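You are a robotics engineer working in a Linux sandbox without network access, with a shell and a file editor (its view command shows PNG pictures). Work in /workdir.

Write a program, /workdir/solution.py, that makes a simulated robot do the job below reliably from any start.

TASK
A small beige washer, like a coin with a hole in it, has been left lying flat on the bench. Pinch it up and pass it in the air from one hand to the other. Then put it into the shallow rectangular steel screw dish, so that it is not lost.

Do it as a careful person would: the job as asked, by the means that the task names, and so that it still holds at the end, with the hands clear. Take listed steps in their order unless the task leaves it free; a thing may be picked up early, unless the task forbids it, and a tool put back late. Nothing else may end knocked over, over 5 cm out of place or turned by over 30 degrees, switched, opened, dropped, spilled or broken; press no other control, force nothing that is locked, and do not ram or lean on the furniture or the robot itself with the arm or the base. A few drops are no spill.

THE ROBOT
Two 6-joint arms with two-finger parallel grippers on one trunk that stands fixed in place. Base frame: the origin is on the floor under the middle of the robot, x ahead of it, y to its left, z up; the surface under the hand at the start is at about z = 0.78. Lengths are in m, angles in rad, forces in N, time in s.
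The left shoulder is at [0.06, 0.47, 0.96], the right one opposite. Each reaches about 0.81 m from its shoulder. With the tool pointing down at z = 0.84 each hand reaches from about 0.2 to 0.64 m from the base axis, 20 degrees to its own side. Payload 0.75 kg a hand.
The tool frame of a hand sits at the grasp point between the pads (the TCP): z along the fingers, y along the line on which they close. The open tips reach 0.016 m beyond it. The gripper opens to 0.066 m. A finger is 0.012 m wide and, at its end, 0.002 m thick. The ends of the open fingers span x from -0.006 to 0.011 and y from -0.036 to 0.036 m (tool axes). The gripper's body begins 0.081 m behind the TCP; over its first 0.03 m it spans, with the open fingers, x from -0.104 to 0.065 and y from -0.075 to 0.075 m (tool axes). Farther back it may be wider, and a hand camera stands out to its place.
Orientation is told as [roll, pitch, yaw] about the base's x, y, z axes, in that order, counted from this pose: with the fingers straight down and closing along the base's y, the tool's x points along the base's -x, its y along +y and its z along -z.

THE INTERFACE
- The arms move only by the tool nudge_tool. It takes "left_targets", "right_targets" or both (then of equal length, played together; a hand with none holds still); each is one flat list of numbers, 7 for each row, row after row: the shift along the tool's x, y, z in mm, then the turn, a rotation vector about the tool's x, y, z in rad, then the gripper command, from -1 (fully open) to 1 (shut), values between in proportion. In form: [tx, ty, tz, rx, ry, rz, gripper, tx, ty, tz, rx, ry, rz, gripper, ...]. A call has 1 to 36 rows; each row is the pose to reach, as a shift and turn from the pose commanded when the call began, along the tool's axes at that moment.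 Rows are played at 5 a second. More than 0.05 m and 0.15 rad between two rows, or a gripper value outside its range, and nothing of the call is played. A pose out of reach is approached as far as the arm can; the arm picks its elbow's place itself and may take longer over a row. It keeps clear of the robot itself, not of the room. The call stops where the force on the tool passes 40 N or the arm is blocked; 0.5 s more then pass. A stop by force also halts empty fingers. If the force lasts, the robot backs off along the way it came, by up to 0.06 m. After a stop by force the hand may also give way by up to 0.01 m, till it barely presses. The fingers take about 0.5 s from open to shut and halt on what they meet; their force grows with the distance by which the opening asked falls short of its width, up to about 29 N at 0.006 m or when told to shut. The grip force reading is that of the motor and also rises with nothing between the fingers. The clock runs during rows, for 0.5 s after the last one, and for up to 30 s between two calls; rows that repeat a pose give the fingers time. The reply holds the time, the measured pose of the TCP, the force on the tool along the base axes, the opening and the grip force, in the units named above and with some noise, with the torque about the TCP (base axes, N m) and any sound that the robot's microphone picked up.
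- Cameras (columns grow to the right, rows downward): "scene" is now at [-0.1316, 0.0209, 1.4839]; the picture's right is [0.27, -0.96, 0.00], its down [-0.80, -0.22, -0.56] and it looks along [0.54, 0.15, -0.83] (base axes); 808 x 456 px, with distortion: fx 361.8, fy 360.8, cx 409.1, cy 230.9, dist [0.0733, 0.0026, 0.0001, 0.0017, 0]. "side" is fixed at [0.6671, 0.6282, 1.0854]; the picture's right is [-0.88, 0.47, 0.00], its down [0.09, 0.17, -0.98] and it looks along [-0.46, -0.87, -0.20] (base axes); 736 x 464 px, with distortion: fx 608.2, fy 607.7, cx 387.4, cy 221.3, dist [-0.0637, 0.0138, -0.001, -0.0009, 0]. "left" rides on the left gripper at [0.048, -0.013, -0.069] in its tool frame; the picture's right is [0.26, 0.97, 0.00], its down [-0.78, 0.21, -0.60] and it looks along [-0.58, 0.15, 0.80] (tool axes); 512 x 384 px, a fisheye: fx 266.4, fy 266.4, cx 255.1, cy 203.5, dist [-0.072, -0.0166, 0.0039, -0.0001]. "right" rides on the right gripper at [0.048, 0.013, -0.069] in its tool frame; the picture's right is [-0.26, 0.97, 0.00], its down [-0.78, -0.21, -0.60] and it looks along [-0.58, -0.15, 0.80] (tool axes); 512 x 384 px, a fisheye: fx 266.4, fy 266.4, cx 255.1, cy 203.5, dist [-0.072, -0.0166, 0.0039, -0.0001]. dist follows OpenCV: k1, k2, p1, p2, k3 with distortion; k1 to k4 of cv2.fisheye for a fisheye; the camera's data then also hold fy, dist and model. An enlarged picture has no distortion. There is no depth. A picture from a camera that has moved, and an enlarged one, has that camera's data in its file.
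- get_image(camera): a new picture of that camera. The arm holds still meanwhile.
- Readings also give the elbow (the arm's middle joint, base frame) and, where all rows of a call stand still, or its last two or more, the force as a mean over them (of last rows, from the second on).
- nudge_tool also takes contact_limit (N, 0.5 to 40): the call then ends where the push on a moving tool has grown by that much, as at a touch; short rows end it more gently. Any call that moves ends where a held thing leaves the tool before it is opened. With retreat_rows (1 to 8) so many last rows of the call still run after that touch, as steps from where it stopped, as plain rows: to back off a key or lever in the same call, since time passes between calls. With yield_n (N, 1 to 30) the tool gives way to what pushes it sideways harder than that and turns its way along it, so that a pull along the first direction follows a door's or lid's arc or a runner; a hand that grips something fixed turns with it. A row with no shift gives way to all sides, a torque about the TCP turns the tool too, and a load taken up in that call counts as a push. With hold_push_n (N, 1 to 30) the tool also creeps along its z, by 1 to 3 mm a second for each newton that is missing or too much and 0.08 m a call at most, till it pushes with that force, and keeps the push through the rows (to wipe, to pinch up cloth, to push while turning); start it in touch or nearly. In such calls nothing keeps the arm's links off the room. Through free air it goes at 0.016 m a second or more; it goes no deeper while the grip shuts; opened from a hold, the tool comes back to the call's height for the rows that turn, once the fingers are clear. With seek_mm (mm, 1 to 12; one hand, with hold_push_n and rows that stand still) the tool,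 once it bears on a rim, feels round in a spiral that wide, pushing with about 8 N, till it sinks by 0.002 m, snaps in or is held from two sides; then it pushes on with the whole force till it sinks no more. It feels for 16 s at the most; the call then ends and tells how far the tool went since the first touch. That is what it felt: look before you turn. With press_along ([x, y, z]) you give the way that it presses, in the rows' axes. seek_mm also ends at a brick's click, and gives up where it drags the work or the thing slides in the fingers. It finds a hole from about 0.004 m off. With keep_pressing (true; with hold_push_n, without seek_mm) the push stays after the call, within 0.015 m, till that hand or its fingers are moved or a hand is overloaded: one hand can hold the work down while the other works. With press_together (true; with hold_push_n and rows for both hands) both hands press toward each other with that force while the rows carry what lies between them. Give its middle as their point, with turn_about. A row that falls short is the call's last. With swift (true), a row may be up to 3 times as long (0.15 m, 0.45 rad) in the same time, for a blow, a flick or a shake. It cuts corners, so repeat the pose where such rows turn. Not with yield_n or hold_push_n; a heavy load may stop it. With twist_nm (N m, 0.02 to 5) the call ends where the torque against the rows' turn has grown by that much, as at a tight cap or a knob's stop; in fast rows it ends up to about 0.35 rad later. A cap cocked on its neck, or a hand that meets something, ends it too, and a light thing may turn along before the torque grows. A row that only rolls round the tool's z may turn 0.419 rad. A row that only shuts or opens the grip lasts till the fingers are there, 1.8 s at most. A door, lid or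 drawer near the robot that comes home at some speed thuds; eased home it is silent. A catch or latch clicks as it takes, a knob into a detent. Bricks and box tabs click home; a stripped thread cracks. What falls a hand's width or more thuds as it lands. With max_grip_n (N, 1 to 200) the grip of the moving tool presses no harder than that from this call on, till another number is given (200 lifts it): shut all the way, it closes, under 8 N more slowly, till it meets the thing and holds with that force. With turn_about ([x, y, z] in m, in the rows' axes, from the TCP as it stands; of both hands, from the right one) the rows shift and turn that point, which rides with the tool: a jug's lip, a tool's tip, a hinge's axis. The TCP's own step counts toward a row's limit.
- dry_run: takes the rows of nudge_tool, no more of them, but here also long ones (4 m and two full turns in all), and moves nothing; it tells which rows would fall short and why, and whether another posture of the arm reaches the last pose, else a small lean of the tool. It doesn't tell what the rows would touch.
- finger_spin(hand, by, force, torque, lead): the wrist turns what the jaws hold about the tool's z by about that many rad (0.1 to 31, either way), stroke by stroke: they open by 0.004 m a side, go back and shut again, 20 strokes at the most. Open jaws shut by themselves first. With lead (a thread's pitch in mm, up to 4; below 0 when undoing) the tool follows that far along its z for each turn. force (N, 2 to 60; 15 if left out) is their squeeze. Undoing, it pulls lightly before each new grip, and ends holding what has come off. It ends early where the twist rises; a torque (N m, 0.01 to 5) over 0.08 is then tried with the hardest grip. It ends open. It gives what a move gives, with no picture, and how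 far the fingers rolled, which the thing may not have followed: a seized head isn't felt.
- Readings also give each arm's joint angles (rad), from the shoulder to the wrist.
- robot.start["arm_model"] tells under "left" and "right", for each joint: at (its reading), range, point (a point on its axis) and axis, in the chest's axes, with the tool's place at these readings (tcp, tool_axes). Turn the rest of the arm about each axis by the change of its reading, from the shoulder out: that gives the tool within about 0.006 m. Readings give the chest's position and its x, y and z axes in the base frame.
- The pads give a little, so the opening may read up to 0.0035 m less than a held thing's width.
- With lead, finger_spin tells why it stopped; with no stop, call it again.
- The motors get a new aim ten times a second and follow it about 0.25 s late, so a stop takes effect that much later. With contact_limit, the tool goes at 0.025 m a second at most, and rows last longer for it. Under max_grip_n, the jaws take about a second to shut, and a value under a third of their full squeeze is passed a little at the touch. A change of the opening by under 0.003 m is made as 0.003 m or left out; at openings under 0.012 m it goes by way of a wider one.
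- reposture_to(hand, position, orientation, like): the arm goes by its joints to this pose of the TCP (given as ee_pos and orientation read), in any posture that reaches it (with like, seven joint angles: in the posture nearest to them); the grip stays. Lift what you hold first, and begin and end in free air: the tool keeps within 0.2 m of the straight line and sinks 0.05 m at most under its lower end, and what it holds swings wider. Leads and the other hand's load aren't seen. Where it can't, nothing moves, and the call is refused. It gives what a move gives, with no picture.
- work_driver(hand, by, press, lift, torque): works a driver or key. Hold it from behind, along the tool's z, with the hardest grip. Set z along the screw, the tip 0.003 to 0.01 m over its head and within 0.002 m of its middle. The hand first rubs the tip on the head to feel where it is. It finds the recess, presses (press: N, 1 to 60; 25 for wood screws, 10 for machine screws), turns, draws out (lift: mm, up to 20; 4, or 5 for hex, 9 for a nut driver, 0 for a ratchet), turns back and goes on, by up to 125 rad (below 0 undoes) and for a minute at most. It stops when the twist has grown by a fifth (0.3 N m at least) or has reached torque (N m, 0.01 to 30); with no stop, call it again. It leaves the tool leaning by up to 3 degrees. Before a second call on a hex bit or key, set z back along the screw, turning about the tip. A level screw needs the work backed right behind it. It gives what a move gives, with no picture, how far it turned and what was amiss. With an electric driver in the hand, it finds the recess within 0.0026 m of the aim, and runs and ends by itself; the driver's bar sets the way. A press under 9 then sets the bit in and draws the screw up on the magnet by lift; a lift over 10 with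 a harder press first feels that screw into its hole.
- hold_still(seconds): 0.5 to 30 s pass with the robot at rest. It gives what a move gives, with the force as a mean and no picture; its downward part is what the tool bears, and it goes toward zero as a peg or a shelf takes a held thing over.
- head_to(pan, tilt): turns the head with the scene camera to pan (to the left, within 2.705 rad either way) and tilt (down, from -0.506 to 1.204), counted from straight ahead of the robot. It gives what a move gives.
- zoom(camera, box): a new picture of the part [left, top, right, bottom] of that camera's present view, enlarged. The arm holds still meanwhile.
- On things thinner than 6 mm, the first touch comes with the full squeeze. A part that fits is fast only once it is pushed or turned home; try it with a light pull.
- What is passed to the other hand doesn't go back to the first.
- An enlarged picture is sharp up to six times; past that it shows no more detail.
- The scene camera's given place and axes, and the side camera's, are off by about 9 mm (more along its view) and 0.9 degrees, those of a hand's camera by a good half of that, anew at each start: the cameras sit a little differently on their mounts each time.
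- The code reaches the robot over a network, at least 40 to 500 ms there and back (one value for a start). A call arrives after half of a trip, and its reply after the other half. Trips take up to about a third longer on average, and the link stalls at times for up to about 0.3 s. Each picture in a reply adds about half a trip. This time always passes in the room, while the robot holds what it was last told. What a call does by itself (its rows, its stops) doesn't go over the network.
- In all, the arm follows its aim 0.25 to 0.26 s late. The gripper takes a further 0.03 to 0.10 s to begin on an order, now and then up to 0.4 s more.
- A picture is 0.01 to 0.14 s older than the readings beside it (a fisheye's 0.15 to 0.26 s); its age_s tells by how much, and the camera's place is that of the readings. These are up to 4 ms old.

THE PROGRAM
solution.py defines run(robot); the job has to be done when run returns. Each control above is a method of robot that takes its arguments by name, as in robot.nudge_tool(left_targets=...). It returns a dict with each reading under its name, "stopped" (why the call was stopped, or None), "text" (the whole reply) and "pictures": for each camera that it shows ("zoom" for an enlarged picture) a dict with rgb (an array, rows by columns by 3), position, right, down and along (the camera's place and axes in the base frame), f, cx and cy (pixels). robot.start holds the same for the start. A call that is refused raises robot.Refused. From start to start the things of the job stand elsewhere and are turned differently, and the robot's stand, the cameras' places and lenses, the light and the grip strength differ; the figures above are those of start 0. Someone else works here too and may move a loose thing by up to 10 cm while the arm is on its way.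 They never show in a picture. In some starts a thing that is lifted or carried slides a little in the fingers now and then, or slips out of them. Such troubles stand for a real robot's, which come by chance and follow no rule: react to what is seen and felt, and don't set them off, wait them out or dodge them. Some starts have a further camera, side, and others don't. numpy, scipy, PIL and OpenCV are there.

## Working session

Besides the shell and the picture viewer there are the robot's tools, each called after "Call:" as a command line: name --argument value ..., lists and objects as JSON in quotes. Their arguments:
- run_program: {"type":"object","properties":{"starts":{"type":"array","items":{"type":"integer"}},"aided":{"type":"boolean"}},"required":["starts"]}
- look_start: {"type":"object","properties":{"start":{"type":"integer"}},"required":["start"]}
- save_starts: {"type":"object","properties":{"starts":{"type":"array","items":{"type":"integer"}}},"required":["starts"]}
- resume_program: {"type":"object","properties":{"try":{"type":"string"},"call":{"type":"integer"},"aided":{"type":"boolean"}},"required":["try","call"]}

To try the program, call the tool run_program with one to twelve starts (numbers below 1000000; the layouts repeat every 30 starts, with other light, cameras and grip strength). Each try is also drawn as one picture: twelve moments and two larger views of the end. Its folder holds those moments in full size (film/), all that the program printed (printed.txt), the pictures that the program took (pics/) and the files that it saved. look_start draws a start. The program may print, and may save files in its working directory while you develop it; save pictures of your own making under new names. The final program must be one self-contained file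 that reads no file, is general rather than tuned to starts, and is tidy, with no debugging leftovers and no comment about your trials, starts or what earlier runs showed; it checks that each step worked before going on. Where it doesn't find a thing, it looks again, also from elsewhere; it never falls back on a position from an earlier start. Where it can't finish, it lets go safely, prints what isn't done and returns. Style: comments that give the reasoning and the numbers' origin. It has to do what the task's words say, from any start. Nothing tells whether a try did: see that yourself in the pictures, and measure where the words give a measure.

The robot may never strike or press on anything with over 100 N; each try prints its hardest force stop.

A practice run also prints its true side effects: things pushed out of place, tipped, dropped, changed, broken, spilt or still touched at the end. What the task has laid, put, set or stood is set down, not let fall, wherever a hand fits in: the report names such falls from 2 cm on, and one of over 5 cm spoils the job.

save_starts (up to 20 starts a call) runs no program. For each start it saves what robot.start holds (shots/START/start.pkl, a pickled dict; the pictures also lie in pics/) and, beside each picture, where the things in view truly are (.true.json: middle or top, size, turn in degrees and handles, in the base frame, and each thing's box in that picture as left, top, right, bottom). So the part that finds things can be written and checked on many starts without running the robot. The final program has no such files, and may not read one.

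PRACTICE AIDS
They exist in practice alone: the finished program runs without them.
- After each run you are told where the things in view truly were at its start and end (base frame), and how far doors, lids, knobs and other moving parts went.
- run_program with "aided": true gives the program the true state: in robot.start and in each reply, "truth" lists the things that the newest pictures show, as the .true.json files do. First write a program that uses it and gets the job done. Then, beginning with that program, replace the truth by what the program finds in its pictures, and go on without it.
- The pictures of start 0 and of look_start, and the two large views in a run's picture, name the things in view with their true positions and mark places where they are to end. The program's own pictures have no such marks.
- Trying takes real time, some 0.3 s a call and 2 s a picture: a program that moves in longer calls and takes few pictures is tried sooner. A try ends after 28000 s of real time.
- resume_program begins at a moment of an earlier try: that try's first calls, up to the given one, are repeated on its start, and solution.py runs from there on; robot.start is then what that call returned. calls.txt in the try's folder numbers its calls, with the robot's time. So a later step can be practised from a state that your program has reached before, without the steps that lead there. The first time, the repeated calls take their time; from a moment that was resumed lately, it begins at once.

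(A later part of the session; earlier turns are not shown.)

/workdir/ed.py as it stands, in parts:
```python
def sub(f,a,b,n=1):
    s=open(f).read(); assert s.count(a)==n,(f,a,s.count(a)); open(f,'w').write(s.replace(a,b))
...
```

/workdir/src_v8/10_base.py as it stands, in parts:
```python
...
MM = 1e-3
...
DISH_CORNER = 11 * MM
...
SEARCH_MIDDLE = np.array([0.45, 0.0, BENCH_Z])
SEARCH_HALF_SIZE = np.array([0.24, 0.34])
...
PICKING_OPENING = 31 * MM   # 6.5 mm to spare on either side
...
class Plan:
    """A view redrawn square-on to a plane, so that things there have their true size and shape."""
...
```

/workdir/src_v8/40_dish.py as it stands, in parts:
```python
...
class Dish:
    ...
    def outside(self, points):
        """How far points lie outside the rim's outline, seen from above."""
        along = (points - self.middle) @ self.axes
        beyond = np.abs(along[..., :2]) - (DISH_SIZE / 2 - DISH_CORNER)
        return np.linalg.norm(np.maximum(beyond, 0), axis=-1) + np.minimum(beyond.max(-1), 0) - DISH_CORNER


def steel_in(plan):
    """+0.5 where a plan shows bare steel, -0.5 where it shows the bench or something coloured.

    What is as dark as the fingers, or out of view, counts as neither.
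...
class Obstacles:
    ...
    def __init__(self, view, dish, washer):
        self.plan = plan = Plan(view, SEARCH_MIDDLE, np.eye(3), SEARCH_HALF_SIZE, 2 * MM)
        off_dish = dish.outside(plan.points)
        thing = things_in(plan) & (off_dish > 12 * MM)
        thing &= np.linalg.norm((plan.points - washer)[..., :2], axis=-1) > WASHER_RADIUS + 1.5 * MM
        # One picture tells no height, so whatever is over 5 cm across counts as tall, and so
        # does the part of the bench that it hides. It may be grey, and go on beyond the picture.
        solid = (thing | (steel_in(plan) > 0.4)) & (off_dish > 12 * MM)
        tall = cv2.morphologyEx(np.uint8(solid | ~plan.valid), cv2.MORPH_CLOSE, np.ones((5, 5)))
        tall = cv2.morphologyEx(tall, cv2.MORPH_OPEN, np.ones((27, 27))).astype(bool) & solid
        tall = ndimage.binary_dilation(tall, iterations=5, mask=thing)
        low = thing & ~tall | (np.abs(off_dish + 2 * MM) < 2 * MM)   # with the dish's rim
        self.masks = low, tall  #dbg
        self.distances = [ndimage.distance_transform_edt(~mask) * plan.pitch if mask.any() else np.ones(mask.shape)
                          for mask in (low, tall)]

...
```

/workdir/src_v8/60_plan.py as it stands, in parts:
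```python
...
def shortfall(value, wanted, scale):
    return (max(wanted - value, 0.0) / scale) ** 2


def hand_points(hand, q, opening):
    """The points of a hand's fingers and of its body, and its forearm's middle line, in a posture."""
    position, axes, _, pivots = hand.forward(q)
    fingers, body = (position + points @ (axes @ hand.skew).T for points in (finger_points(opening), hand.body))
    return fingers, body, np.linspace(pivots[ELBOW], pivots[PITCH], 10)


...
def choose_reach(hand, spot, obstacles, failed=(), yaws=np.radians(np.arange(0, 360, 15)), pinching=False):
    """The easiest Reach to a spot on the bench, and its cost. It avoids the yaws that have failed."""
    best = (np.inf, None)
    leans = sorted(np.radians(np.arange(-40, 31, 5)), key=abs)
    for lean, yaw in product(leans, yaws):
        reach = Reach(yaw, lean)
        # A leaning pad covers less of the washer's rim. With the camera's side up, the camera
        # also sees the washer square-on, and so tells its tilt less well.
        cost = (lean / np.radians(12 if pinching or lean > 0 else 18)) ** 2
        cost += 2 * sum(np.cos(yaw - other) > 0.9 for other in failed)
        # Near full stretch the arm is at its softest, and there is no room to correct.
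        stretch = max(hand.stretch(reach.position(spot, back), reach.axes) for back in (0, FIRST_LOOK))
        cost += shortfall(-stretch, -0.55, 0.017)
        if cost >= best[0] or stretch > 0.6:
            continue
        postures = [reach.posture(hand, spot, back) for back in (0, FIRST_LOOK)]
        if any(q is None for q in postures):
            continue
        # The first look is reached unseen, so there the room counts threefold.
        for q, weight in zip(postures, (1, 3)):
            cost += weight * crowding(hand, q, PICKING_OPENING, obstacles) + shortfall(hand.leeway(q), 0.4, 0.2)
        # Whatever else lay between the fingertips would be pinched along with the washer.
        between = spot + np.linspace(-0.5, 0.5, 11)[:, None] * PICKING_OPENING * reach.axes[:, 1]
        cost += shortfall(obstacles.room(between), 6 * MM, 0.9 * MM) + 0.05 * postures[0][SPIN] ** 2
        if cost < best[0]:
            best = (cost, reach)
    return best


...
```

```bash
cd /workdir && cat src/70_job*
```

```text
# --------------------------------------------------------------------------
# The job
# --------------------------------------------------------------------------

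class Job:
    """Each step checks its result and raises Setback if it's wrong; `run` then goes on from what is so."""

    ATTEMPTS = 15
    MOST_HANDICAP = 7.0   # with more, a hand is within about 20 mm of the end of its reach at the dish

    def __init__(self, robot):
        self.robot = robot
        readings = dict(robot.start)
        left, right = self.hands = [Hand(robot, readings, name) for name in SIDE]
        left.partner, right.partner = right, left
        self.obstacles = self.dish = self.first_overview = None
        self.washer = None    # where it lies: the middle of its underside
        self.normal = UP      # of its face there
        self.holed = True     # whether the face toward its hand shows the hole; None if it isn't flat
        self.held = None      # in the holding hand's tool frame: that face's middle and normal
        self.taker = None     # the hand that it has been passed to
        self.laid = False     # whether that hand has let go of it on the dish's floor
        self.misses = []      # failed tries to pick it up since the last good pinch: place, if it stood, yaw
        self.meetings = []    # where the hands have tried to meet since then
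        self.lay_yaws = []    # and at which yaws the hand has tried to lay it down

    def holder(self):
        return next((hand for hand in self.hands if hand.holds_washer()), None)

    def travel(self, hand, goal, pace=25 * MM):
        travel(hand, goal, self.obstacles, pace)

    def park(self, hand):
        """Takes a hand up and aside, out of the head's view and the other hand's way."""
        goal = hand.posture(np.array([0.25, 0.3 * SIDE[hand.name], 1.1]), FINGERS_DOWN)
        if self.obstacles is None:   # nothing is known yet, so it rises first
            hand.move(hand.within_limits(lifted(hand.joints(), 0.2)), goal, pace=40 * MM)
        elif np.abs(goal - hand.joints()).max() > 0.1:
            self.travel(hand, goal, pace=40 * MM)

    def clearing(self):
        """The freest spot of the bench just before the dish, and near the middle, where both hands reach."""
        spots = np.array([[self.dish.middle[0] - before, y, BENCH_Z]
                          for before, y in product((0.08, 0.09, 0.1), np.arange(-0.08, 0.09, 0.02))])
        low, tall = self.obstacles.gaps(spots)
        room = np.min([low, self.dish.outside(spots), 0.3 * tall], 0)   # no hand gets close to a tall thing
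        return spots[np.argmax(room - 0.2 * np.abs(spots[:, 1]))]

    def calibrate(self, hand):
        """Measures a hand camera's mount, over different parts of the bench till that works."""
        for x, y in ((0.35, 0.06), (0.33, -0.02), (0.29, 0.12), (0.39, 0.12)):
            if hand.mount is None:
                self.travel(hand, hand.posture(np.array([x, y * SIDE[hand.name], 0.99]), FINGERS_DOWN), 40 * MM)
                hand.measure_mount()
        if hand.mount is None:
            raise Setback(f"the {hand.name} camera doesn't make out its fingertips")

    # ---- Finding things ----

    def head_view(self):
        """The part of the bench that's in reach, enlarged: about 1 mm a pixel."""
        self.robot.head_to(pan=0.0, tilt=0.95)
        whole = View(self.robot.get_image(camera="scene")["pictures"]["scene"])
        corners = np.array([[1, 1, 0], [1, -1, 0], [-0.8, 0.9, 0], [-0.8, -0.9, 0]]) * np.r_[SEARCH_HALF_SIZE, 0]
        return View(zoom(self.robot, "scene", whole, SEARCH_MIDDLE + corners))

    def hand_views(self):
        """Views of the bench from the hands, which see behind what hides a thing from the head."""
        for hand in self.hands:
            for x, y in ((0.44, 0.03), (0.5, 0.2), (0.3, 0.16)):
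                spot = np.array([x, y * SIDE[hand.name], BENCH_Z + 30 * MM])
                reach = choose_reach(hand, spot, self.obstacles)[1]
                with suppress(Setback):
                    self.calibrate(hand)
                    hand.set_opening(TAKING_OPENING)
                    self.travel(hand, reach and reach.posture(hand, spot, FIRST_LOOK), 40 * MM)
                    yield hand.look()
            self.park(hand)

    def failed_yaws(self, place, holed):
        """The yaws of the failed tries at a place, on a lying washer or on a standing one."""
        return [yaw for spot, standing, yaw in self.misses
                if np.linalg.norm((spot - place)[:2]) < 15 * MM and standing == (holed is None)]

    def survey(self):
        """Finds the dish, the washer and the obstacles, with empty hands."""
        for hand in self.hands:
            self.park(hand)
        overview = self.head_view()
        case('survey')  #dbg
        self.first_overview = self.first_overview or overview
        dishes, washers = [], []
        for view in chain([overview], self.hand_views()):
            dishes.append(find_dish(view, SEARCH_MIDDLE + DISH_HEIGHT * UP, 0.26))
            self.dish = max(dishes, key=lambda dish: dish.match)
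            washers += washer_candidates(view)
            # Stains and loops of lead score up to 0.65 and a lying washer over 0.8. If something
            # new is there that doesn't look like one, the washer has fallen and stands on its rim.
            if view is overview:
                washers += zip((0.78, 0.7, 0.62), newcomers(self.first_overview, view, self.dish), [None] * 3)
            # A sighting counts less for each miss there.
            scores = [score * 0.8 ** len(self.failed_yaws(place, holed)) for score, place, holed in washers]
            score, self.washer, self.holed = washers[np.argmax(scores)]
            dbg('survey', sorted(washers, key=lambda w: -w[0])[:3], self.dish.match, self.dish.middle * 1e3, np.degrees(self.dish.angle))  #dbg
            self.obstacles = Obstacles(overview, self.dish, self.washer)
            if self.dish.match > 0.55 and max(scores) > 0.75:
                break
        if self.dish.match < 0.45 or score < 0.5:
            raise Setback(f"the {'washer' if score < 0.5 else 'dish'} isn't to be seen")

    def sight_washer(self, hand, doubt):
        """Measures the lying washer from a hand. Its face is level as a rule, which shows the hand's true tilt."""
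        found = hand.measure_washer(self.washer + WASHER_THICKNESS * self.normal, self.normal, doubt, self.holed)
        if found is None:
            raise Setback("the washer is no longer where it was")
        (position, axes), read_axes = hand.pose(), hand.read_pose()[1]
        face, normal = (found[0] - position) @ axes, found[1] @ axes
        skew = turn_between(normal, UP @ read_axes)
        tilt = np.degrees(np.linalg.norm(rotvec_of(skew)))
        hand.skew = skew if tilt < 7 else np.eye(3)
        # More than the readings may be off by means that it's propped up; a lead does so by 20 degrees.
        # But a face mirrored about the line of sight looks the same, and that one may be upright.
        sight = unit(hand.mount[0] - face)
        mirrored = read_axes @ (2 * (normal @ sight) * sight - normal)
        dbg('   tilt', tilt, np.degrees(np.arccos(mirrored[2])))  #dbg
        if tilt > 30 or tilt > 10 and abs(mirrored[2]) < np.sin(np.radians(10)):
            raise Upright("the washer doesn't lie flat")
        axes = hand.pose()[1]
        self.washer, self.normal = position + axes @ (face - WASHER_THICKNESS * normal), axes @ normal

    def sight_dish(self, hand):
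        """Finds the dish from a hand that is high enough to see all of it."""
        view = hand.look()
        case('dish', view.position, view.axes, self.dish.middle, self.dish.angle)  #dbg
        dish = find_dish(view, np.r_[self.dish.middle[:2], BENCH_Z + DISH_HEIGHT], 0.14, 24 * MM)
        dbg('dish', dish.match, dish.middle * 1e3, np.degrees(dish.angle))  #dbg
        if dish.match < 0.47:
            self.relocate_dish(hand)
            raise Setback("the hand didn't see the dish where it was")
        shift, self.dish = np.linalg.norm((dish.middle - self.dish.middle)[:2]), dish
        if shift > 35 * MM:   # so far off, the way to it has to be chosen anew
            raise Setback("the dish isn't where it was last seen")

    def confirm_dish(self, hand):
        """Makes sure, from lower down, that no one has moved the dish, and refines its place and height."""
        view = hand.look()
        case('dish2', view.position, view.axes, self.dish.middle, self.dish.angle)  #dbg
        middles = self.dish.middle + np.arange(-8, 9, 4)[:, None] * MM * UP
        same = match_dish(view, middles, 9 * MM, self.dish.angle + np.radians(np.arange(-6, 7, 2)))
        best = find_dish(view, self.dish.middle, 0.12)
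        dbg('dish2', same.match, (same.middle - self.dish.middle) * 1e3, best.match, (best.middle - self.dish.middle) * 1e3)  #dbg
        if same.match < max(0.28, 0.85 * best.match):
            raise Setback("the dish has been moved")
        self.dish = same

    def relocate_dish(self, hand):
        """Finds the dish with the head again, once this hand is out of its view."""
        self.park(hand)
        dish = find_dish(self.head_view(), SEARCH_MIDDLE + DISH_HEIGHT * UP, 0.26)
        if dish.match > 0.55:
            self.dish = dish

    # ---- Picking up ----

    def handicap(self, hand):
        """How much harder the dish is to reach for the other hand than for this one."""
        other, own = (min(choose_reach(each, self.dish.floor, self.obstacles)[0], 2 * TOUCHING)
                      for each in (hand.partner, hand))
        return other - own

    def choose_picker(self):
        """The hand that picks, and how. Before the pass, the other one should have the easier way to the dish."""
        failed = self.failed_yaws(self.washer, self.holed)
        if self.taker:
            cost, reach = choose_reach(self.taker, self.washer, self.obstacles, failed, pinching=True)
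            if cost < 3 * TOUCHING:
                return self.taker, reach
        choices = []
        for hand in self.hands:
            cost, reach = choose_reach(hand, self.washer, self.obstacles, failed, pinching=True)
            if cost < 4 * TOUCHING:
                handicap = self.handicap(hand)
                choices.append((cost + handicap / 8 + TOUCHING * (handicap > self.MOST_HANDICAP), hand, reach))
        dbg('plans', [(c, h.name, r and np.degrees([r.yaw, r.lean])) for c, h, r in choices])  #dbg
        if not choices:
            raise Setback("no hand can get at the washer")
        return min(choices, key=lambda choice: choice[0])[1:]

    def pick_up(self):
        seen_at, yaw = self.washer, np.nan
        try:
            hand, reach = self.choose_picker()
            yaw = reach.yaw
            self.calibrate(hand.partner)
            self.park(hand.partner)
            self.calibrate(hand)
            hand.skew, self.normal = np.eye(3), UP
            if self.holed is not None:
                with suppress(Upright):
                    self.approach(hand, reach)
                    self.land(hand, reach)
                    self.pinch(hand)
                    return
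            self.tip_over(hand, reach, seen_at)
            raise Setback("the washer stood on its rim, and has been pushed over")
        except Setback:
            self.misses.append((seen_at, self.holed is None, yaw))
            raise

    def tip_over(self, hand, reach, seen_at):
        """Pushes a standing washer flat with the back of an opening finger, which meets its top first."""
        def sight(doubt):
            middle = self.washer + WASHER_RADIUS * UP
            view = hand.look_closely(middle, WASHER_RADIUS + 6 * MM + doubt)
            case('standing', view.position, view.axes, middle, doubt)  #dbg
            found = find_standing(view, middle, doubt, bench)
            if found is None:
                raise Setback("the washer isn't seen standing on its rim")
            self.washer = found[0] - WASHER_RADIUS * UP
            return found[1]

        self.washer, bench = seen_at, None
        self.travel(hand, reach.posture(hand, self.washer, FIRST_LOOK))
        hand.set_opening(3 * MM)
        if self.dish.outside(seen_at) < WASHER_RADIUS:   # a close look then shows too little of the bench's colour
            bench = Plan(hand.look(), SEARCH_MIDDLE, np.eye(3), SEARCH_HALF_SIZE, 3 * MM)
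        axis = sight(45 * MM)
        # The fingers close along its axis and come down 7 mm clear of it; it needs room to fall, too.
        yaws = np.arctan2(axis[1], axis[0]) + np.radians([65, 90, 115, 245, 270, 295])
        choices = []
        for aside in (19 * MM * axis, -19 * MM * axis):
            cost, reach = choose_reach(hand, seen_at + aside, self.obstacles, yaws=yaws)
            choices.append((cost + shortfall(self.obstacles.room(seen_at - aside), 12 * MM, 3 * MM), reach, aside))
        _, reach, aside = min(choices, key=lambda choice: choice[0])
        self.travel(hand, reach and reach.posture(hand, self.washer + aside, 70 * MM))
        sight(30 * MM)
        hand.move(lifted(reach.posture(hand, self.washer + aside), 0.06))
        sight(10 * MM)
        hand.move(lifted(reach.posture(hand, self.washer + aside), 0.04))
        self.touch_down(hand)
        dbg('beside', (hand.pose()[0] + hand.pose()[1] @ reach.foot - self.washer) @ frame(UP, aside) * 1e3)  #dbg
        for width in (16, 28, 40):
            hand.set_opening(width * MM)

    def approach(self, hand, reach):
        """Comes down in three stages, each from a closer look, to about 20 mm above the washer."""
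        hand.set_opening(PICKING_OPENING)
        self.travel(hand, reach.posture(hand, self.washer, FIRST_LOOK))
        self.sight_washer(hand, 45 * MM)
        hand.move(reach.posture(hand, self.washer, 55 * MM))
        self.sight_washer(hand, 10 * MM)
        hand.move(lifted(reach.posture(hand, self.washer), 0.035))
        self.sight_washer(hand, 8 * MM)

    def land(self, hand, reach):
        """Sets the fingertips on the bench on either side of the washer."""
        for _ in range(5):
            # The last stretch is the shoulder's alone; the wrist makes up for what that would miss.
            for _ in range(4):
                landing = hand.steered(reach.foot, self.washer, [SHOULDER, ROLL, PITCH])
                off = [joint for joint in (ROLL, PITCH) if abs(landing - hand.joints())[joint] > 0.004]
                if not off:
                    break
                hand.trim(landing, off)
            # Aiming 6 mm below the bench presses the tips on it with a few newtons.
            hand.move(lifted(landing, -0.011), joints=[SHOULDER], pace=6 * MM, touching=True)
            self.sight_washer(hand, 5 * MM)
            position, axes = hand.pose()
            miss = (self.washer - position - axes @ reach.foot) @ frame(UP, axes[:, 0])
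            dbg('landed miss', miss * 1e3, 'roll', np.degrees(axes[2, 1]), 'z', self.washer[2], 'lean', np.degrees(reach.lean))  #dbg
            # Within these bounds both pads meet the rim at its widest, over half of its thickness.
            if abs(miss[0]) < reach.slack and abs(miss[1]) < 3.5 * MM and -1.8 * MM < miss[2] < 5 * MM:
                return
            hand.lift(0.03)
            self.sight_washer(hand, 6 * MM)
        raise Setback("the fingertips didn't come down beside the washer")

    def pinch(self, hand):
        position, axes = hand.pose()
        # The fingers centre it between them.
        self.held = (self.washer + WASHER_THICKNESS * self.normal - position) @ axes * [1, 0, 1], self.normal @ axes
        hand.shut()
        if not hand.holds_washer():
            hand.set_opening(PICKING_OPENING)
            raise Setback("the fingers shut on nothing, or on more than the washer")
        self.laid, self.misses, self.meetings, self.lay_yaws = False, [], [], []
        hand.rise(60 * MM)
        dbg('lifted', hand.opening)  #dbg
        self.check_hold(hand)

    def check_hold(self, hand):
        """Makes sure that the washer is in the fingers, and measures where, in case it slid."""
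        if not hand.holds_washer():
            raise Setback(f"the washer isn't in the {hand.name} hand")
        self.held = hand.measure_held(*self.held, self.holed) or self.held

    # ---- Passing ----

    def pass_over(self, giver, taker):
        clearing = self.clearing()
        posture, axes, meeting = choose_meeting(giver, taker, *self.held, clearing, self.obstacles, self.meetings)
        self.meetings.append(meeting)
        self.park(taker)
        way = way_down(giver, posture, clearing + 65 * MM * UP, self.obstacles)[::-1]
        self.travel(giver, way[0])
        giver.move(*way)
        self.check_hold(giver)
        position, giver_axes = giver.pose()
        normal = -giver_axes @ self.held[1]
        face = position + giver_axes @ self.held[0] + WASHER_THICKNESS * normal
        taker.skew = np.eye(3)
        taker.set_opening(TAKING_OPENING)
        face, normal = self.sight_offer(taker, face, normal, axes)
        try:
            held = self.take(taker, *self.line_up(taker, face, normal))
        except Setback:
            self.withdraw(taker)
            raise
        self.taker, self.held, self.holed = taker, held, not self.holed
        self.withdraw(giver)
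        taker.move(*way_down(taker, taker.joints(), clearing + FIRST_LOOK * UP, self.obstacles))
        self.check_hold(taker)

    def sight_offer(self, taker, face, normal, axes):
        """Finds the washer's free face from the stand-off; a finger may hide it, so from several places."""
        for aside in ([15, 0, 0], [35, 0, 0], [15, 25, 0], [15, -25, 0], [-10, 0, 0]):
            self.travel(taker, taker.posture(face - axes @ (TIP + np.array(aside) * MM + [0, 0, STAND_OFF]), axes))
            found = taker.measure_washer(face, normal, 50 * MM, not self.holed)
            if found:
                return found
        raise Setback("the taking hand doesn't see the washer")

    def line_up(self, taker, face, normal):
        """Brings the open fingers round the offered washer. Returns where that is."""
        def sight(doubt):
            found = taker.measure_washer(face, normal, doubt, not self.holed)
            if found is None:
                raise Setback("the taking hand has lost sight of the washer")
            return found

        for back in (50 * MM, 28 * MM, 12 * MM, -TAKING_DEPTH):
            axes = frame(-normal, taker.pose()[1][:, 0])
            taker.move(taker.posture(face - axes @ (TIP + [0, 0, back]), axes), pace=12 * MM)
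            face, normal = sight(0.2 * back + 7 * MM)
        # For the last millimetres the waist sets the depth and the wrist the rest.
        point, joints = TIP - [0, 0, TAKING_DEPTH], [WAIST, ROLL, PITCH]
        levers = taker.forward(taker.joints(), point)[2][:3].T
        for _ in range(7):
            position, axes = taker.pose()
            miss = (face - position) @ axes - point
            dbg('meeting miss', miss * 1e3)  #dbg
            # The soft joints give by this much without a strain on the grip.
            if np.all(np.abs(miss) < np.array([1.4, 1.8, 2.2]) * MM):
                return face, normal
            if np.linalg.norm(miss) > 10 * MM:   # a finger would soon touch the washer
                break
            goal = taker.steered(point, face, joints)
            off = np.abs(goal - taker.joints()) * np.linalg.norm(levers, axis=1) > 0.8 * MM
            taker.trim(goal, np.nonzero(off)[0], np.copysign(1, levers @ axes[:, 2]))   # run-ups from outside
            face, normal = sight(5 * MM)
        raise Setback("the hands didn't line up")

    def take(self, taker, face, normal):
        """Shuts the taking hand and checks its hold. Returns where the washer is in its tool frame."""
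        position, axes = taker.pose()
        held = (face - position) @ axes * [1, 0, 1], normal @ axes
        with suppress(Setback):   # what counts is whether it has the washer afterwards
            taker.shut()
        dbg('taken', taker.opening, taker.partner.opening)  #dbg
        if not taker.holds_washer():
            raise Setback("the taking hand didn't get hold of the washer")
        held = taker.measure_held(*held, not self.holed) or held
        # The pads have to cover the rim's whole thickness, or the other hand keeps it.
        aside, _, depth = TIP - held[0]
        if taker.partner.holds_washer() and (depth < WASHER_THICKNESS + MM or abs(aside) > TIP_HALF_WIDTH - MM):
            raise Setback("the taking hand has the washer too near to its fingers' edge")
        return held

    def withdraw(self, hand):
        """Opens a hand at the meeting, draws it back along its fingers and parks it."""
        position, axes = hand.pose()
        joints = [WAIST, SHOULDER, ELBOW]
        goal = hand.steered(TIP, position + axes @ (TIP - [0, 0, STAND_OFF]), joints)
        for _ in range(2):   # a stop, as when the washer slips, mustn't leave the fingers interlocked
            with suppress(Setback):
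                hand.set_opening(TAKING_OPENING)
                hand.move(goal, joints=joints, pace=12 * MM)
                break
        self.park(hand)

    # ---- Putting down ----

    def put_down(self, hand):
        """Lays the washer in the middle of the dish, or in its near part if that's a long reach."""
        for offset in (np.zeros(3), self.dish.toward(hand.pivots[SHOULDER])):
            cost, reach = choose_reach(hand, self.dish.floor + offset, self.obstacles, self.lay_yaws)
            if cost < 0.8 * TOUCHING:
                break
        if reach is None:
            raise Setback("the dish is out of reach")
        self.lay_yaws.append(reach.yaw)
        self.travel(hand, reach.posture(hand, self.dish.floor + offset, FIRST_LOOK))
        self.sight_dish(hand)
        self.check_hold(hand)
        # 0.05 rad up, the fingertips are about 15 mm above the rim.
        spot = self.dish.floor + offset
        hand.move(reach.posture(hand, spot, 60 * MM), lifted(reach.posture(hand, spot), 0.05))
        self.confirm_dish(hand)
        self.touch_down(hand)
        self.confirm_dish(hand)
        position, axes = hand.pose()
        foot = position + axes @ reach.foot
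        dbg('down at', (foot - self.dish.floor) * 1e3, self.dish.outside(foot) * 1e3)  #dbg
        if self.dish.outside(foot) > -18 * MM or not hand.holds_washer():
            raise Setback("the washer didn't come down well inside the dish")
        self.laid = True
        hand.set_opening(26 * MM)   # just clear of the washer, and of the rim
        hand.lift(0.1)
        self.confirm_dish(hand)
        found = hand.measure_washer(foot + WASHER_THICKNESS * UP, UP, 20 * MM, self.holed)
        dbg('in dish', found and ((found[0] - self.dish.floor) * 1e3, self.dish.outside(found[0]) * 1e3))  #dbg
        if found is None or not self.in_dish(found[0]):
            raise Setback("the washer isn't seen in the dish")

    def in_dish(self, washer):
        return self.dish.outside(washer) < -WASHER_RADIUS

    def touch_down(self, hand):
        """Lowers the fingertips in steps of about 8 mm till something bears them."""
        goal = hand.joints()
        for _ in range(14):
            goal = lifted(goal, -0.014)
            hand.move(goal, joints=[SHOULDER], pace=6 * MM, touching=True)
            excess = goal[SHOULDER] - hand.joints()[SHOULDER]
            if excess > 0.016:   # more than friction explains
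                hand.play([lifted(hand.aim, excess)])   # so that they rest there without pressing
                return
        raise Setback("the fingertips met nothing on their way down")

    def put_back(self, hand):
        spot = self.clearing()
        reach = choose_reach(hand, spot, self.obstacles)[1]
        self.park(hand.partner)
        self.travel(hand, reach and reach.posture(hand, spot, 60 * MM))
        self.touch_down(hand)
        hand.set_opening(PICKING_OPENING)

    # ---- The whole ----

    def attempt(self):
        """Does what is left of the job."""
        for hand in self.hands:
            if not hand.aim_known:
                hand.retake_aim()
        if self.holder() is None:
            self.survey()
            if self.laid and self.in_dish(self.washer):
                return
            self.pick_up()
        holder = self.holder()
        if holder is not self.taker:
            # From the clearing either hand can pick it up, and with a fresh grip.
            if len(self.meetings) >= 3 or self.handicap(holder) > self.MOST_HANDICAP:
                self.put_back(holder)
                raise Setback("the washer was set down in the clearing, to be picked up anew")
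            self.pass_over(holder, holder.partner)
        self.park(self.taker.partner)
        self.put_down(self.taker)
        self.park(self.taker)

    def give_up(self):
        """Sets the washer down, if it's held, and takes the hands clear."""
        with suppress(Setback):
            if self.holder():
                self.put_back(self.holder())
        for hand in self.hands:
            with suppress(Setback):
                self.park(hand)

    def run(self):
        for _ in range(self.ATTEMPTS):
            try:
                self.attempt()
            except (Setback, self.robot.Refused) as setback:
                print(f"Setback: {setback}.")
                dbg('SETBACK', setback)  #dbg
            else:
                print("Done: the washer was passed from hand to hand and lies in the dish.")
                return
        self.give_up()
        print("Not done: the washer", "was passed, but isn't known to lie in the dish." if self.taker
              else "wasn't passed from hand to hand.")


def run(robot):
    Job(robot).run()
```

```bash
cd /workdir && ./brief.sh 032; cat scen4.py; cat dev.py; cat sheet.py; cat ed.py
```

```text
== runs/032_start0
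5:S1.28/0.47 0.78 26:L[ 1.5 -0. 1. ] 0 47:M[-2.9 0.8 -0.1] 49:M[ 0.6 -0.8 -1.1] D0.87 64:SETBACK drop 68:S1.11/0.78 0.77 78:L[-0.6 -1.4 0.9] 20 D0.83 89:SETBACK drop 93:S0.79/0.78 0.78 106:L[ 3.4 -0.5 -7.3] -40 114:L[ 2.8 0.4 -7.7] -40 119:L[ 1.9 0.2 -7.4] -40 123:L[ 2.3 0.9 -7.1] -40 128:L[ 1.7 0.0 -7.2] -40 130:SETBACK the fingertips didn't come down beside the washer 135:S0.88/0.78 0.79 138:SETBACK the right arm can't reach where it has to go 142:S0.82/0.78 0.79 145:S1.06/0.82 0.92 158:L[0.7 1.2 0.5] 25 178:M[-0.9 1.2 -0.6] D0.88 193:SETBACK drop 197:S1.19/0.78 0.78 208:L[-0.3 -0.3 0.6] 15 D0.81 d0.50 d0.48 down-22 d0.63
== runs/032_start15
5:S1.73/0.53 0.94 29:L[-1.2 0.3 1. ] 0 49:M[-0.8 -1.5 0.0] 54:SLID[ 1.9, 0.0, -0.4 ] D0.84 63:SETBACK drop 67:S1.43/0.78 0.94 78:L[ 0.0 -1.7 0.0] 25 D0.78 88:SETBACK drop 92:S0.96/0.78 0.91 105:L[ 1.3 -1.4 -0.0] 30 110:STOP stopped in row 7 (left hand): the held thing left the tool; the c 110:SETBACK the left arm didn't finish its move (stopped in row 7 (left ha 111:retake left True [-0.1 52.9 0.5 4.8 -1.2 0. ] 112:retake right True [-3.4 26.8 0.8 2.3 -0.1 -1. ] 117:S1.04/0.78 0.93 130:L[0.6 0.3 0.4] 10 137:STOP stopped in row 10 (right hand): the held thing left the tool; the 137:SETBACK the right arm didn't finish its move (stopped in row 10 (right 138:retake left True [-0.7 23.2 1.2 -0.6 -0.6 0. ] 139:retake right True [-0.1 51.2 7.6 -0.0 -2.5 -0. ] 143:S1.34/0.78 0.91 155:L[-0.0 0.0 0.3] -35 160:SETBACK the fingers shut on nothing, or on more than the washer 165:S0.78/0.70 0.91 182:SETBACK the washer stood on its rim, and has been pushed over 187:S0.95/0.78 0.89 200:L[ 2.4 0.1 -4.1] -30 205:L[ 2.3 -1.3 -4.2] -30 209:L[ 2.5 -0.3 -3.5] -30 217:L[ 2.0 -0.6 -4.2] -30 221:L[ 2.7 -0.6 -3.4] -30 223:SETBACK the fingertips didn't come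 down beside the washer 228:S0.97/0.78 0.91 240:L[-2.2 -0.5 -5.1] 25 247:L[-1.1 0.6 -6.2] 25 252:L[-1.4 0.1 -5.7] 25 257:L[-1.9 0.4 -5.3] 25 265:L[-1.5 0.7 -5.5] 25 267:SETBACK the fingertips didn't come down beside the washer 272:S1.04/0.78 0.92 275:S1.04/0.82 0.92 287:L[ 3.1 -0.1 -3.5] -25 293:L[ 2.3 0.7 -3.4] -25 298:L[ 2.3 -1.2 -3.9] -25 303:L[ 0.6 0.7 -4.4] -25 308:L[ 1.4 0.6 -3.6] -25 310:SETBACK the fingertips didn't come down beside the washer 315:S1.08/0.78 0.94 318:S1.08/0.83 0.94 331:L[0.2 0.8 0.4] 0 336:STOP stopped in row 10 (right hand): the held thing left the tool; the 336:SETBACK the right arm didn't finish its move (stopped in row 10 (right 337:retake left True [-0.4 24.5 -0.1 -0.3 0.2 -2. ] 338:retake right True [-0.5 55.7 -0.9 0.5 3.7 0. ] 342:S0.92/0.78 0.94 351:L[ 2.8 0.6 -5.9 ] -30 356:L[ 2.7 0.1 -5.9] -30 360:L[ 2.4 0.3 -5.8] -30 364:L[ 1.8 1.1 -5.4] -30 369:L[ 2.0 0.8 -5.4] -30 371:SETBACK the fingertips didn't come down beside the washer 376:S0.89/0.78 0.93 394:SETBACK the washer stood on its rim, and has been pushed over 399:S0.78/0.75 0.92 402:S0.84/0.78 0.92 413:L[ 0.6 3.8 -4. ] -5 418:L[ 0.0 3.1 -4.7] -5 426:L[ 0.3 2.5 -3.3] -5 431:L[-0.1 3.4 0.2] -5 451:M[ 0.1 -0.1 -0.8] D0.86 465:SETBACK drop 470:S1.38/0.78 0.92 482:L[-0.5 0.0 0.5] -25 D0.85 d0.50 d0.48 down-33 d0.55
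== runs/032_start16
5:S1.63/0.51 0.89 28:L[-0.1 0.2 0.5 ] -25 35:STOP stopped in row 13 (right hand): the held thing left the tool; the 35:SETBACK the right arm didn't finish its move (stopped in row 13 (right 36:retake left True [-0.3 20.7 0.9 -0.2 0.0 -0. ] 37:retake right True [-0.2 56.6 -0.2 -0.0 1.8 -0. ] 41:S1.61/0.78 0.89 52:L[-0.3 -0.6 0.5] -25 73:M[ 1.5 -1.1 0.8] 75:M[ 1.5 1.1 -1.7] 77:M[ 2.6 -0.4 -0.4] 79:M[-0.9 -1.4 -0.3] D0.96 93:SETBACK drop 97:S0.87/0.78 0.88 109:L[0.2 0.7 0.3] 10 D0.95 119:SETBACK drop 123:S1.48/0.78 0.89 136:L[-0.8 -0.6 0.7] 20 143:STOP stopped in row 21 (left hand): the held thing left the tool; the  143:SETBACK the left arm didn't finish its move (stopped in row 21 (left h 144:retake left True [-0.1 51.6 -0.8 0.5 4.1 0. ] 145:retake right True [ 1.1 20.1 3.0 -1.0 -0.5 1. ] 149:S1.10/0.78 0.88 158:L[-2.1 1.8 0.7 ] 20 164:L[-0.5 0.7 0.6] 20 D0.94 174:SETBACK drop 178:S1.38/0.78 0.89 178:SETBACK no hand can get at the washer 181:S1.38/0.78 0.89 181:SETBACK no hand can get at the washer 184:S1.40/0.78 0.89 184:SETBACK no hand can get at the washer 187:S1.38/0.78 0.89 204:SETBACK the washer stood on its rim, and has been pushed over 209:S1.44/0.78 0.84 212:S1.44/1.37 0.88 225:L[-1.4 -1.1 0.6] -20 D0.86 d0.65 d0.54 down-27 d0.72
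== runs/032_start2
5:S1.17/0.48 0.70 27:L[ 1.3 -1.8 0.8] 5 47:M[ 1.3 0.0 -0.0] D0.91 62:SETBACK drop 66:S1.24/0.78 0.68 73:SETBACK the washer is no longer where it was 78:S1.17/0.78 0.68 91:L[ 0.0 -0.5 0.9] 20 97:SLID[-0.7, 0.0 , 1.7] D0.89 101:SETBACK drop 105:S1.09/0.78 0.66 115:L[-0.8 0.0 0.0] 25 135:M[ 0.7 -0.9 -0.4] D0.90 150:SETBACK drop 155:S1.39/0.78 0.66 166:L[-0.7 2.7 0.8] 30 D0.89 d0.68 d0.50 down-24 d0.63

# ---- practice: drop it over the dish ----
_sd = Job.sight_dish
def sight_dish(self, hand):
    _sd(self, hand)
    self.drops = getattr(self, 'drops', 0) + 1
    if self.drops > 3: return
    p, A = hand.pose()
    axes = A @ turn([0, (0.0, 0.5, -0.3, 0.4)[self.drops], 0])
    tip = self.dish.floor + np.array([0, (0, 0, 0.015, -0.02)[self.drops], 0.055])
    q = hand.posture(tip - axes @ TIP, axes)
    if q is None: q = hand.posture(tip - A @ TIP, A)
    hand.move(q)
    hand.set_opening(40 * MM)
    raise Setback('drop')
Job.sight_dish = sight_dish

# ---- development wrapper ----
import pickle, traceback, time
_out = []
_rob = [None]
def dbg(*a):
    with np.printoptions(precision=3 if any(isinstance(x,(list,tuple)) for x in a) else 2, suppress=True, linewidth=250, legacy='1.25'):
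        _out.append('[%d] ' % len(_rob[0].log) + ' '.join('%.4g' % x if isinstance(x, (float, np.floating)) else str(x) for x in a))
_cases = []
def case(kind, *a): _cases.append((len(_rob[0].log), kind, a))
class Logged:
    def __init__(s, r): s.r = r; s.start = r.start; s.Refused = r.Refused; s.log = []
    def __getattr__(s, n):
        def f(**k):
            o = getattr(s.r, n)(**k); s.log.append((n, '', k, o)); return o
        return f
_run = run
def run(robot):
    r = _rob[0] = Logged(robot); t = time.process_time()
    try: _run(r)
    except Exception:
        _out.append(traceback.format_exc()); print(_out[-1][-300:])
    finally:
        dbg('cpu', time.process_time() - t)
        open('dbg.txt', 'w').write('\n'.join(_out) + '\n'); pickle.dump(r.log, open('log.pkl', 'wb')); pickle.dump(_cases, open('cases.pkl', 'wb')); pickle.dump(robot.start, open('start.pkl', 'wb'))
import sys,glob,os,cv2,numpy as np
d=sys.argv[1]; lo,hi=int(sys.argv[2]),int(sys.argv[3]); cols=int(sys.argv[4]) if len(sys.argv)>4 else 4
fs=[f for f in sorted(glob.glob(f'runs/{d}/pics/*.png')) if lo<=int(os.path.basename(f)[:3])<=hi and 'scene' not in f]
W=1400//cols;H=W*3//4
t=[]
for f in fs:
    im=cv2.imread(f);s=min(W/im.shape[1],H/im.shape[0]);im=cv2.resize(im,None,fx=s,fy=s,interpolation=cv2.INTER_AREA)
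    c=np.zeros((H,W,3),np.uint8);c[:im.shape[0],:im.shape[1]]=im[:H,:W]
    cv2.putText(c,os.path.basename(f)[:-4],(3,16),0,0.55,(0,255,255),1);t.append(c)
while len(t)%cols:t.append(np.zeros((H,W,3),np.uint8))
cv2.imwrite('sheet.png',np.vstack([np.hstack(t[i:i+cols]) for i in range(0,len(t),cols)]))
def sub(f,a,b,n=1):
    s=open(f).read(); assert s.count(a)==n,(f,a,s.count(a)); open(f,'w').write(s.replace(a,b))
def between(f,a,b,new):
    s=open(f).read(); i=s.index(a); j=s.index(b,i) if b else len(s); open(f,'w').write(s[:i]+new+s[j:])
B='src/10_base.py'; T='src/20_tips.py'; W='src/30_washer.py'; D='src/40_dish.py'; H='src/50_hand.py'; P='src/60_plan.py'; J='src/70_job.py'
```

```bash
cd /workdir && python3 sheet.py 032_start15 186 245 4 && grep -n "plans\|survey" runs/032_start15/dbg.txt | cut -c1-260 | sed -n 1,40p
```

```text
4:[5] survey [(1.7334480112912483, array([ 0.324, -0.05 ,  0.78 ]), True), (0.5279259381726396, array([0.519, 0.329, 0.78 ]), False), (0.5183127044789727, array([ 0.644, -0.16 ,  0.78 ]), False)] 0.9358 [448.5 -51.  794. ] 90
5:[5] plans [(0.6582001698774859, 'left', array([90., 10.])), (0.483993702949601, 'right', array([60.,  0.]))]
146:[67] survey [(1.427092997315446, array([ 0.452, -0.05 ,  0.78 ]), True), (0.78, array([ 0.446, -0.05 ,  0.78 ]), None), (0.5127817362564968, array([0.453, 0.328, 0.78 ]), False)] 0.9381 [448.5 -51.  794. ] 90
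199:[92] survey [(0.9634781214964807, array([ 0.47, -0.06,  0.78]), False), (0.78, array([ 0.457, -0.061,  0.78 ]), None), (0.7, array([0.418, 0.012, 0.78 ]), None)] 0.9098 [451.5 -46.5 794. ] 90
246:[117] survey [(1.0422643527182842, array([ 0.479, -0.066,  0.78 ]), False), (0.78, array([ 0.467, -0.068,  0.78 ]), None), (0.7, array([0.418, 0.015, 0.78 ]), None)] 0.9298 [454.5 -42.  794. ] 90
247:[117] plans [(34.86863444753728, 'left', array([345., -35.])), (10.988836282326167, 'right', array([180.,  10.]))]
333:[143] survey [(1.3396251552289185, array([ 0.468, -0.066,  0.78 ]), True), (0.78, array([ 0.462, -0.066,  0.78 ]), None), (0.7, array([0.418, 0.012, 0.78 ]), None)] 0.911 [454.5 -46.5 794. ] 90
376:[165] survey [(0.78, array([ 0.442, -0.047,  0.78 ]), None), (0.7, array([ 0.501, -0.089,  0.78 ]), None), (0.62, array([0.426, 0.012, 0.78 ]), None)] 0.9135 [456. -48. 794.] 90
396:[187] survey [(0.9499373264852892, array([ 0.44 , -0.061,  0.78 ]), False), (0.78, array([ 0.445, -0.056,  0.78 ]), None), (0.7, array([ 0.503, -0.087,  0.78 ]), None)] 0.8895 [457.5 -46.5 794. ] 92
521:[228] survey [(0.9658759981895711, array([ 0.437, -0.06 ,  0.78 ]), False), (0.78, array([ 0.441, -0.054,  0.78 ]), None), (0.7, array([ 0.499, -0.09 ,  0.78 ]), None)] 0.9142 [454.5 -46.5 794. ] 91
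649:[272] survey [(1.0352652203766612, array([ 0.435, -0.06 ,  0.78 ]), False), (0.78, array([ 0.437, -0.053,  0.78 ]), None), (0.7, array([ 0.497, -0.038,  0.78 ]), None)] 0.9201 [453.  -46.5 794. ] 90
652:[275] survey [(1.0352652203766612, array([ 0.435, -0.06 ,  0.78 ]), False), (0.8222269439231773, array([ 0.434, -0.045,  0.78 ]), False), (0.78, array([ 0.437, -0.053,  0.78 ]), None)] 0.9201 [453.  -46.5 794. ] 90
776:[315] survey [(1.0786824716427574, array([ 0.43 , -0.058,  0.78 ]), False), (0.78, array([ 0.435, -0.054,  0.78 ]), None), (0.7, array([0.415, 0.013, 0.78 ]), None)] 0.9355 [448.5 -46.5 794. ] 88
779:[318] survey [(1.0786824716427574, array([ 0.43 , -0.058,  0.78 ]), False), (0.8326496448002727, array([ 0.418, -0.055,  0.78 ]), False), (0.78, array([ 0.435, -0.054,  0.78 ]), None)] 0.9355 [448.5 -46.5 794. ] 88
780:[318] plans [(27.343602026750325, 'right', array([180.,   0.]))]
827:[342] survey [(0.9175773918315058, array([ 0.433, -0.083,  0.78 ]), False), (0.78, array([ 0.436, -0.08 ,  0.78 ]), None), (0.5943802327500857, array([0.518, 0.33 , 0.78 ]), False)] 0.936 [447. -51. 794.] 88
945:[376] survey [(0.8852117344787594, array([ 0.432, -0.085,  0.78 ]), False), (0.78, array([ 0.43 , -0.072,  0.78 ]), None), (0.7, array([ 0.492, -0.08 ,  0.78 ]), None)] 0.9297 [445.5 -52.5 794. ] 88
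966:[399] survey [(0.78, array([ 0.43 , -0.073,  0.78 ]), None), (0.7462720498172787, array([ 0.422, -0.086,  0.78 ]), False), (0.7, array([ 0.491, -0.082,  0.78 ]), None)] 0.9208 [442.5 -55.5 794. ] 87
969:[402] survey [(0.8427114942035111, array([ 0.412, -0.076,  0.78 ]), False), (0.78, array([ 0.43 , -0.073,  0.78 ]), None), (0.7462720498172787, array([ 0.422, -0.086,  0.78 ]), False)] 0.9208 [442.5 -55.5 794. ] 87
970:[402] plans [(33.61981338592155, 'right', array([ 0., -5.]))]
1178:[470] survey [(1.3841309028221702, array([ 0.438, -0.082,  0.78 ]), True), (0.78, array([ 0.432, -0.081,  0.78 ]), None), (0.7, array([ 0.468, -0.003,  0.78 ]), None)] 0.9248 [436.5 -70.5 794. ] 92
```

View /workdir/sheet.png

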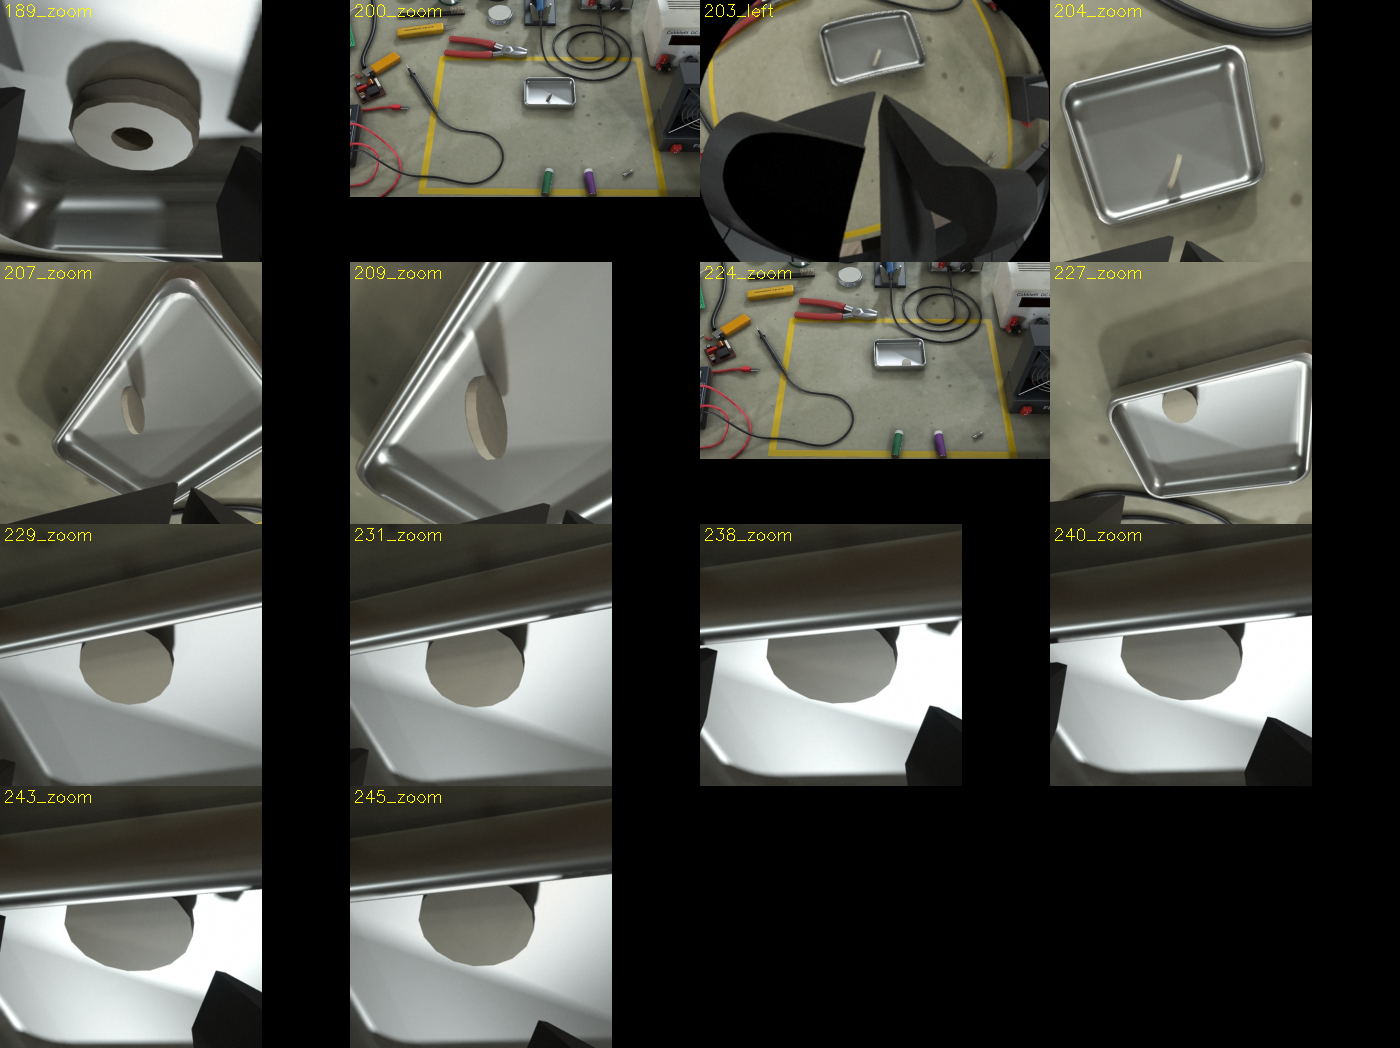

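```bash
cd /workdir && cat > e5.py <<'E'
from ed import *
sub(D, '''        return np.linalg.norm(np.maximum(beyond, 0), axis=-1) + np.minimum(beyond.max(-1), 0) - DISH_CORNER
''', '''        return np.linalg.norm(np.maximum(beyond, 0), axis=-1) + np.minimum(beyond.max(-1), 0) - DISH_CORNER

    def into_wall(self, points):
        """How deep fingers that stand on the floor reach into the wall, whose rim is 4 mm wide."""
        return np.minimum(self.outside(points) + 4 * MM, self.middle[2] - points[..., 2]).max()
''')
sub(D, '''        self.plan = plan = Plan(view, SEARCH_MIDDLE, np.eye(3), SEARCH_HALF_SIZE, 2 * MM)
''', '''        plan = Plan(view, SEARCH_MIDDLE, np.eye(3), SEARCH_HALF_SIZE, 2 * MM)
        self.plan, self.dish = plan, dish
''')
sub(P, '''        if cost < best[0]:
            best = (cost, reach)
    return best
''', '''        if pinching and obstacles.dish.outside(spot) < 0:   # fingers that stand on the rim get no lower
            cost += shortfall(-obstacles.dish.into_wall(hand_points(hand, postures[0], PICKING_OPENING)[0]), 0, 1.5 * MM)
        if cost < best[0]:
            best = (cost, reach)
    return best
''')
E
python3 e5.py; cat lib.py; cat t_pick.py | head -50
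```

```text
import pickle,time,sys,glob,os
VERB=[False]
def dbg(*a):
    if VERB[0]: print(*a)
def case(*a): pass
for f in sorted(glob.glob('/workdir/src/[0-9]*.py')): exec(compile(open(f).read(),f,'exec'))
from mont import mont
np.set_printoptions(linewidth=220,suppress=True,precision=2)
def load(run,n): return pickle.load(open(f'/workdir/runs/{run}/{n}.pkl','rb'))
def picture(log,i): return list(log[i-1][3]['pictures'].values())[0]
def overlay(v,size=320):
    D=DEBUG; c=D['pose'][0]; u=v.project(c); k=int(14*MM*v.focal[0]/np.linalg.norm(c-v.position)); s=size/(2*k)
    im=cv2.getRectSubPix(np.ascontiguousarray(v.picture['rgb'][...,::-1]),(2*k,2*k),(float(u[0]),float(u[1]))); im=cv2.resize(im,(size,size))
    for rr,m in zip(D['rays'],D['mis']):
        for p,e in zip(v.project(v.position+rr),m): cv2.circle(im,tuple(int(a) for a in np.round((p-u+k)*s-0.5)),1,(0,255,0) if abs(e)<0.12e-3 else (0,0,255),-1)
    return im
def dish_overlay(v,r):
    im=np.ascontiguousarray(v.picture['rgb'][...,::-1]).copy(); A=frame(UP,heading(r[2]))
    a=np.radians(np.arange(0,360,3)); d=heading(a); lo,hi=np.zeros(len(a)),np.full(len(a),0.08)
    for _ in range(20):
        m=(lo+hi)/2; o=off_rim(d*m[:,None])>0; hi=np.where(o,m,hi); lo=np.where(o,lo,m)
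    for p in v.project(r[1]+(d*lo[:,None])@A.T): cv2.circle(im,tuple(int(x) for x in np.round(np.clip(p,-9,2000))),1,(0,0,255),-1)
    return im
from lib import *
class Fake:
    def __init__(s,st): s.start=st
runs={}
for d in sorted(glob.glob('runs/0*')):
    if int(d[5:8])>=17 and os.path.exists(d+'/cases.pkl') and os.path.exists(d+'/start.pkl'): runs[int(d.split('start')[1])%30]=d[5:]
jobs=[]
if os.path.exists('jobs.pkl'): D=pickle.load(open('jobs.pkl','rb'))
else:
    D={}
    for k,run in sorted(runs.items()):
        L=load(run,'log'); n=[n for n,kind,a in load(run,'cases') if kind=='survey'][0]; D[k]=(load(run,'start'),picture(L,n))
    pickle.dump(D,open('jobs.pkl','wb'))
def make(k):
    st,p=D[k]; j=Job(Fake(st)); v=View(p); j.dish=find_dish(v,SEARCH_MIDDLE+DISH_HEIGHT*UP,0.26); _,j.washer,j.holed=washer_candidates(v)[0]; j.obstacles=Obstacles(v,j.dish,j.washer); return j
if __name__=='__main__':
  src=open('src/60_plan.py').read(); fn=src[src.index('def choose_reach'):src.index('def risk')]
  for k in D:
    j=make(k); o=[]
    exec(fn); hc=[j.handicap(h) for h in j.hands]
    for f in (fn,fn.replace('12 if lean > 0 else 18','10')):
        exec(f); r=[choose_reach(h,j.washer,j.obstacles) for h in j.hands]
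        tot=[c+h/8+10*(h>7) for (c,_),h in zip(r,hc)]; i=int(np.argmin(tot)); c,re=r[i]
        o.append('%s %3.0f st%.3f c%.1f (other %s)'%('LR'[i],np.degrees(re.lean),j.hands[i].stretch(re.position(j.washer),re.axes),c,r[1-i][1] and '%.0f c%.1f'%(np.degrees(r[1-i][1].lean),r[1-i][0])))
    print(k,(j.washer[:2]*1e3).round(),'hc%.1f'%hc[0],' | '.join(o))
```

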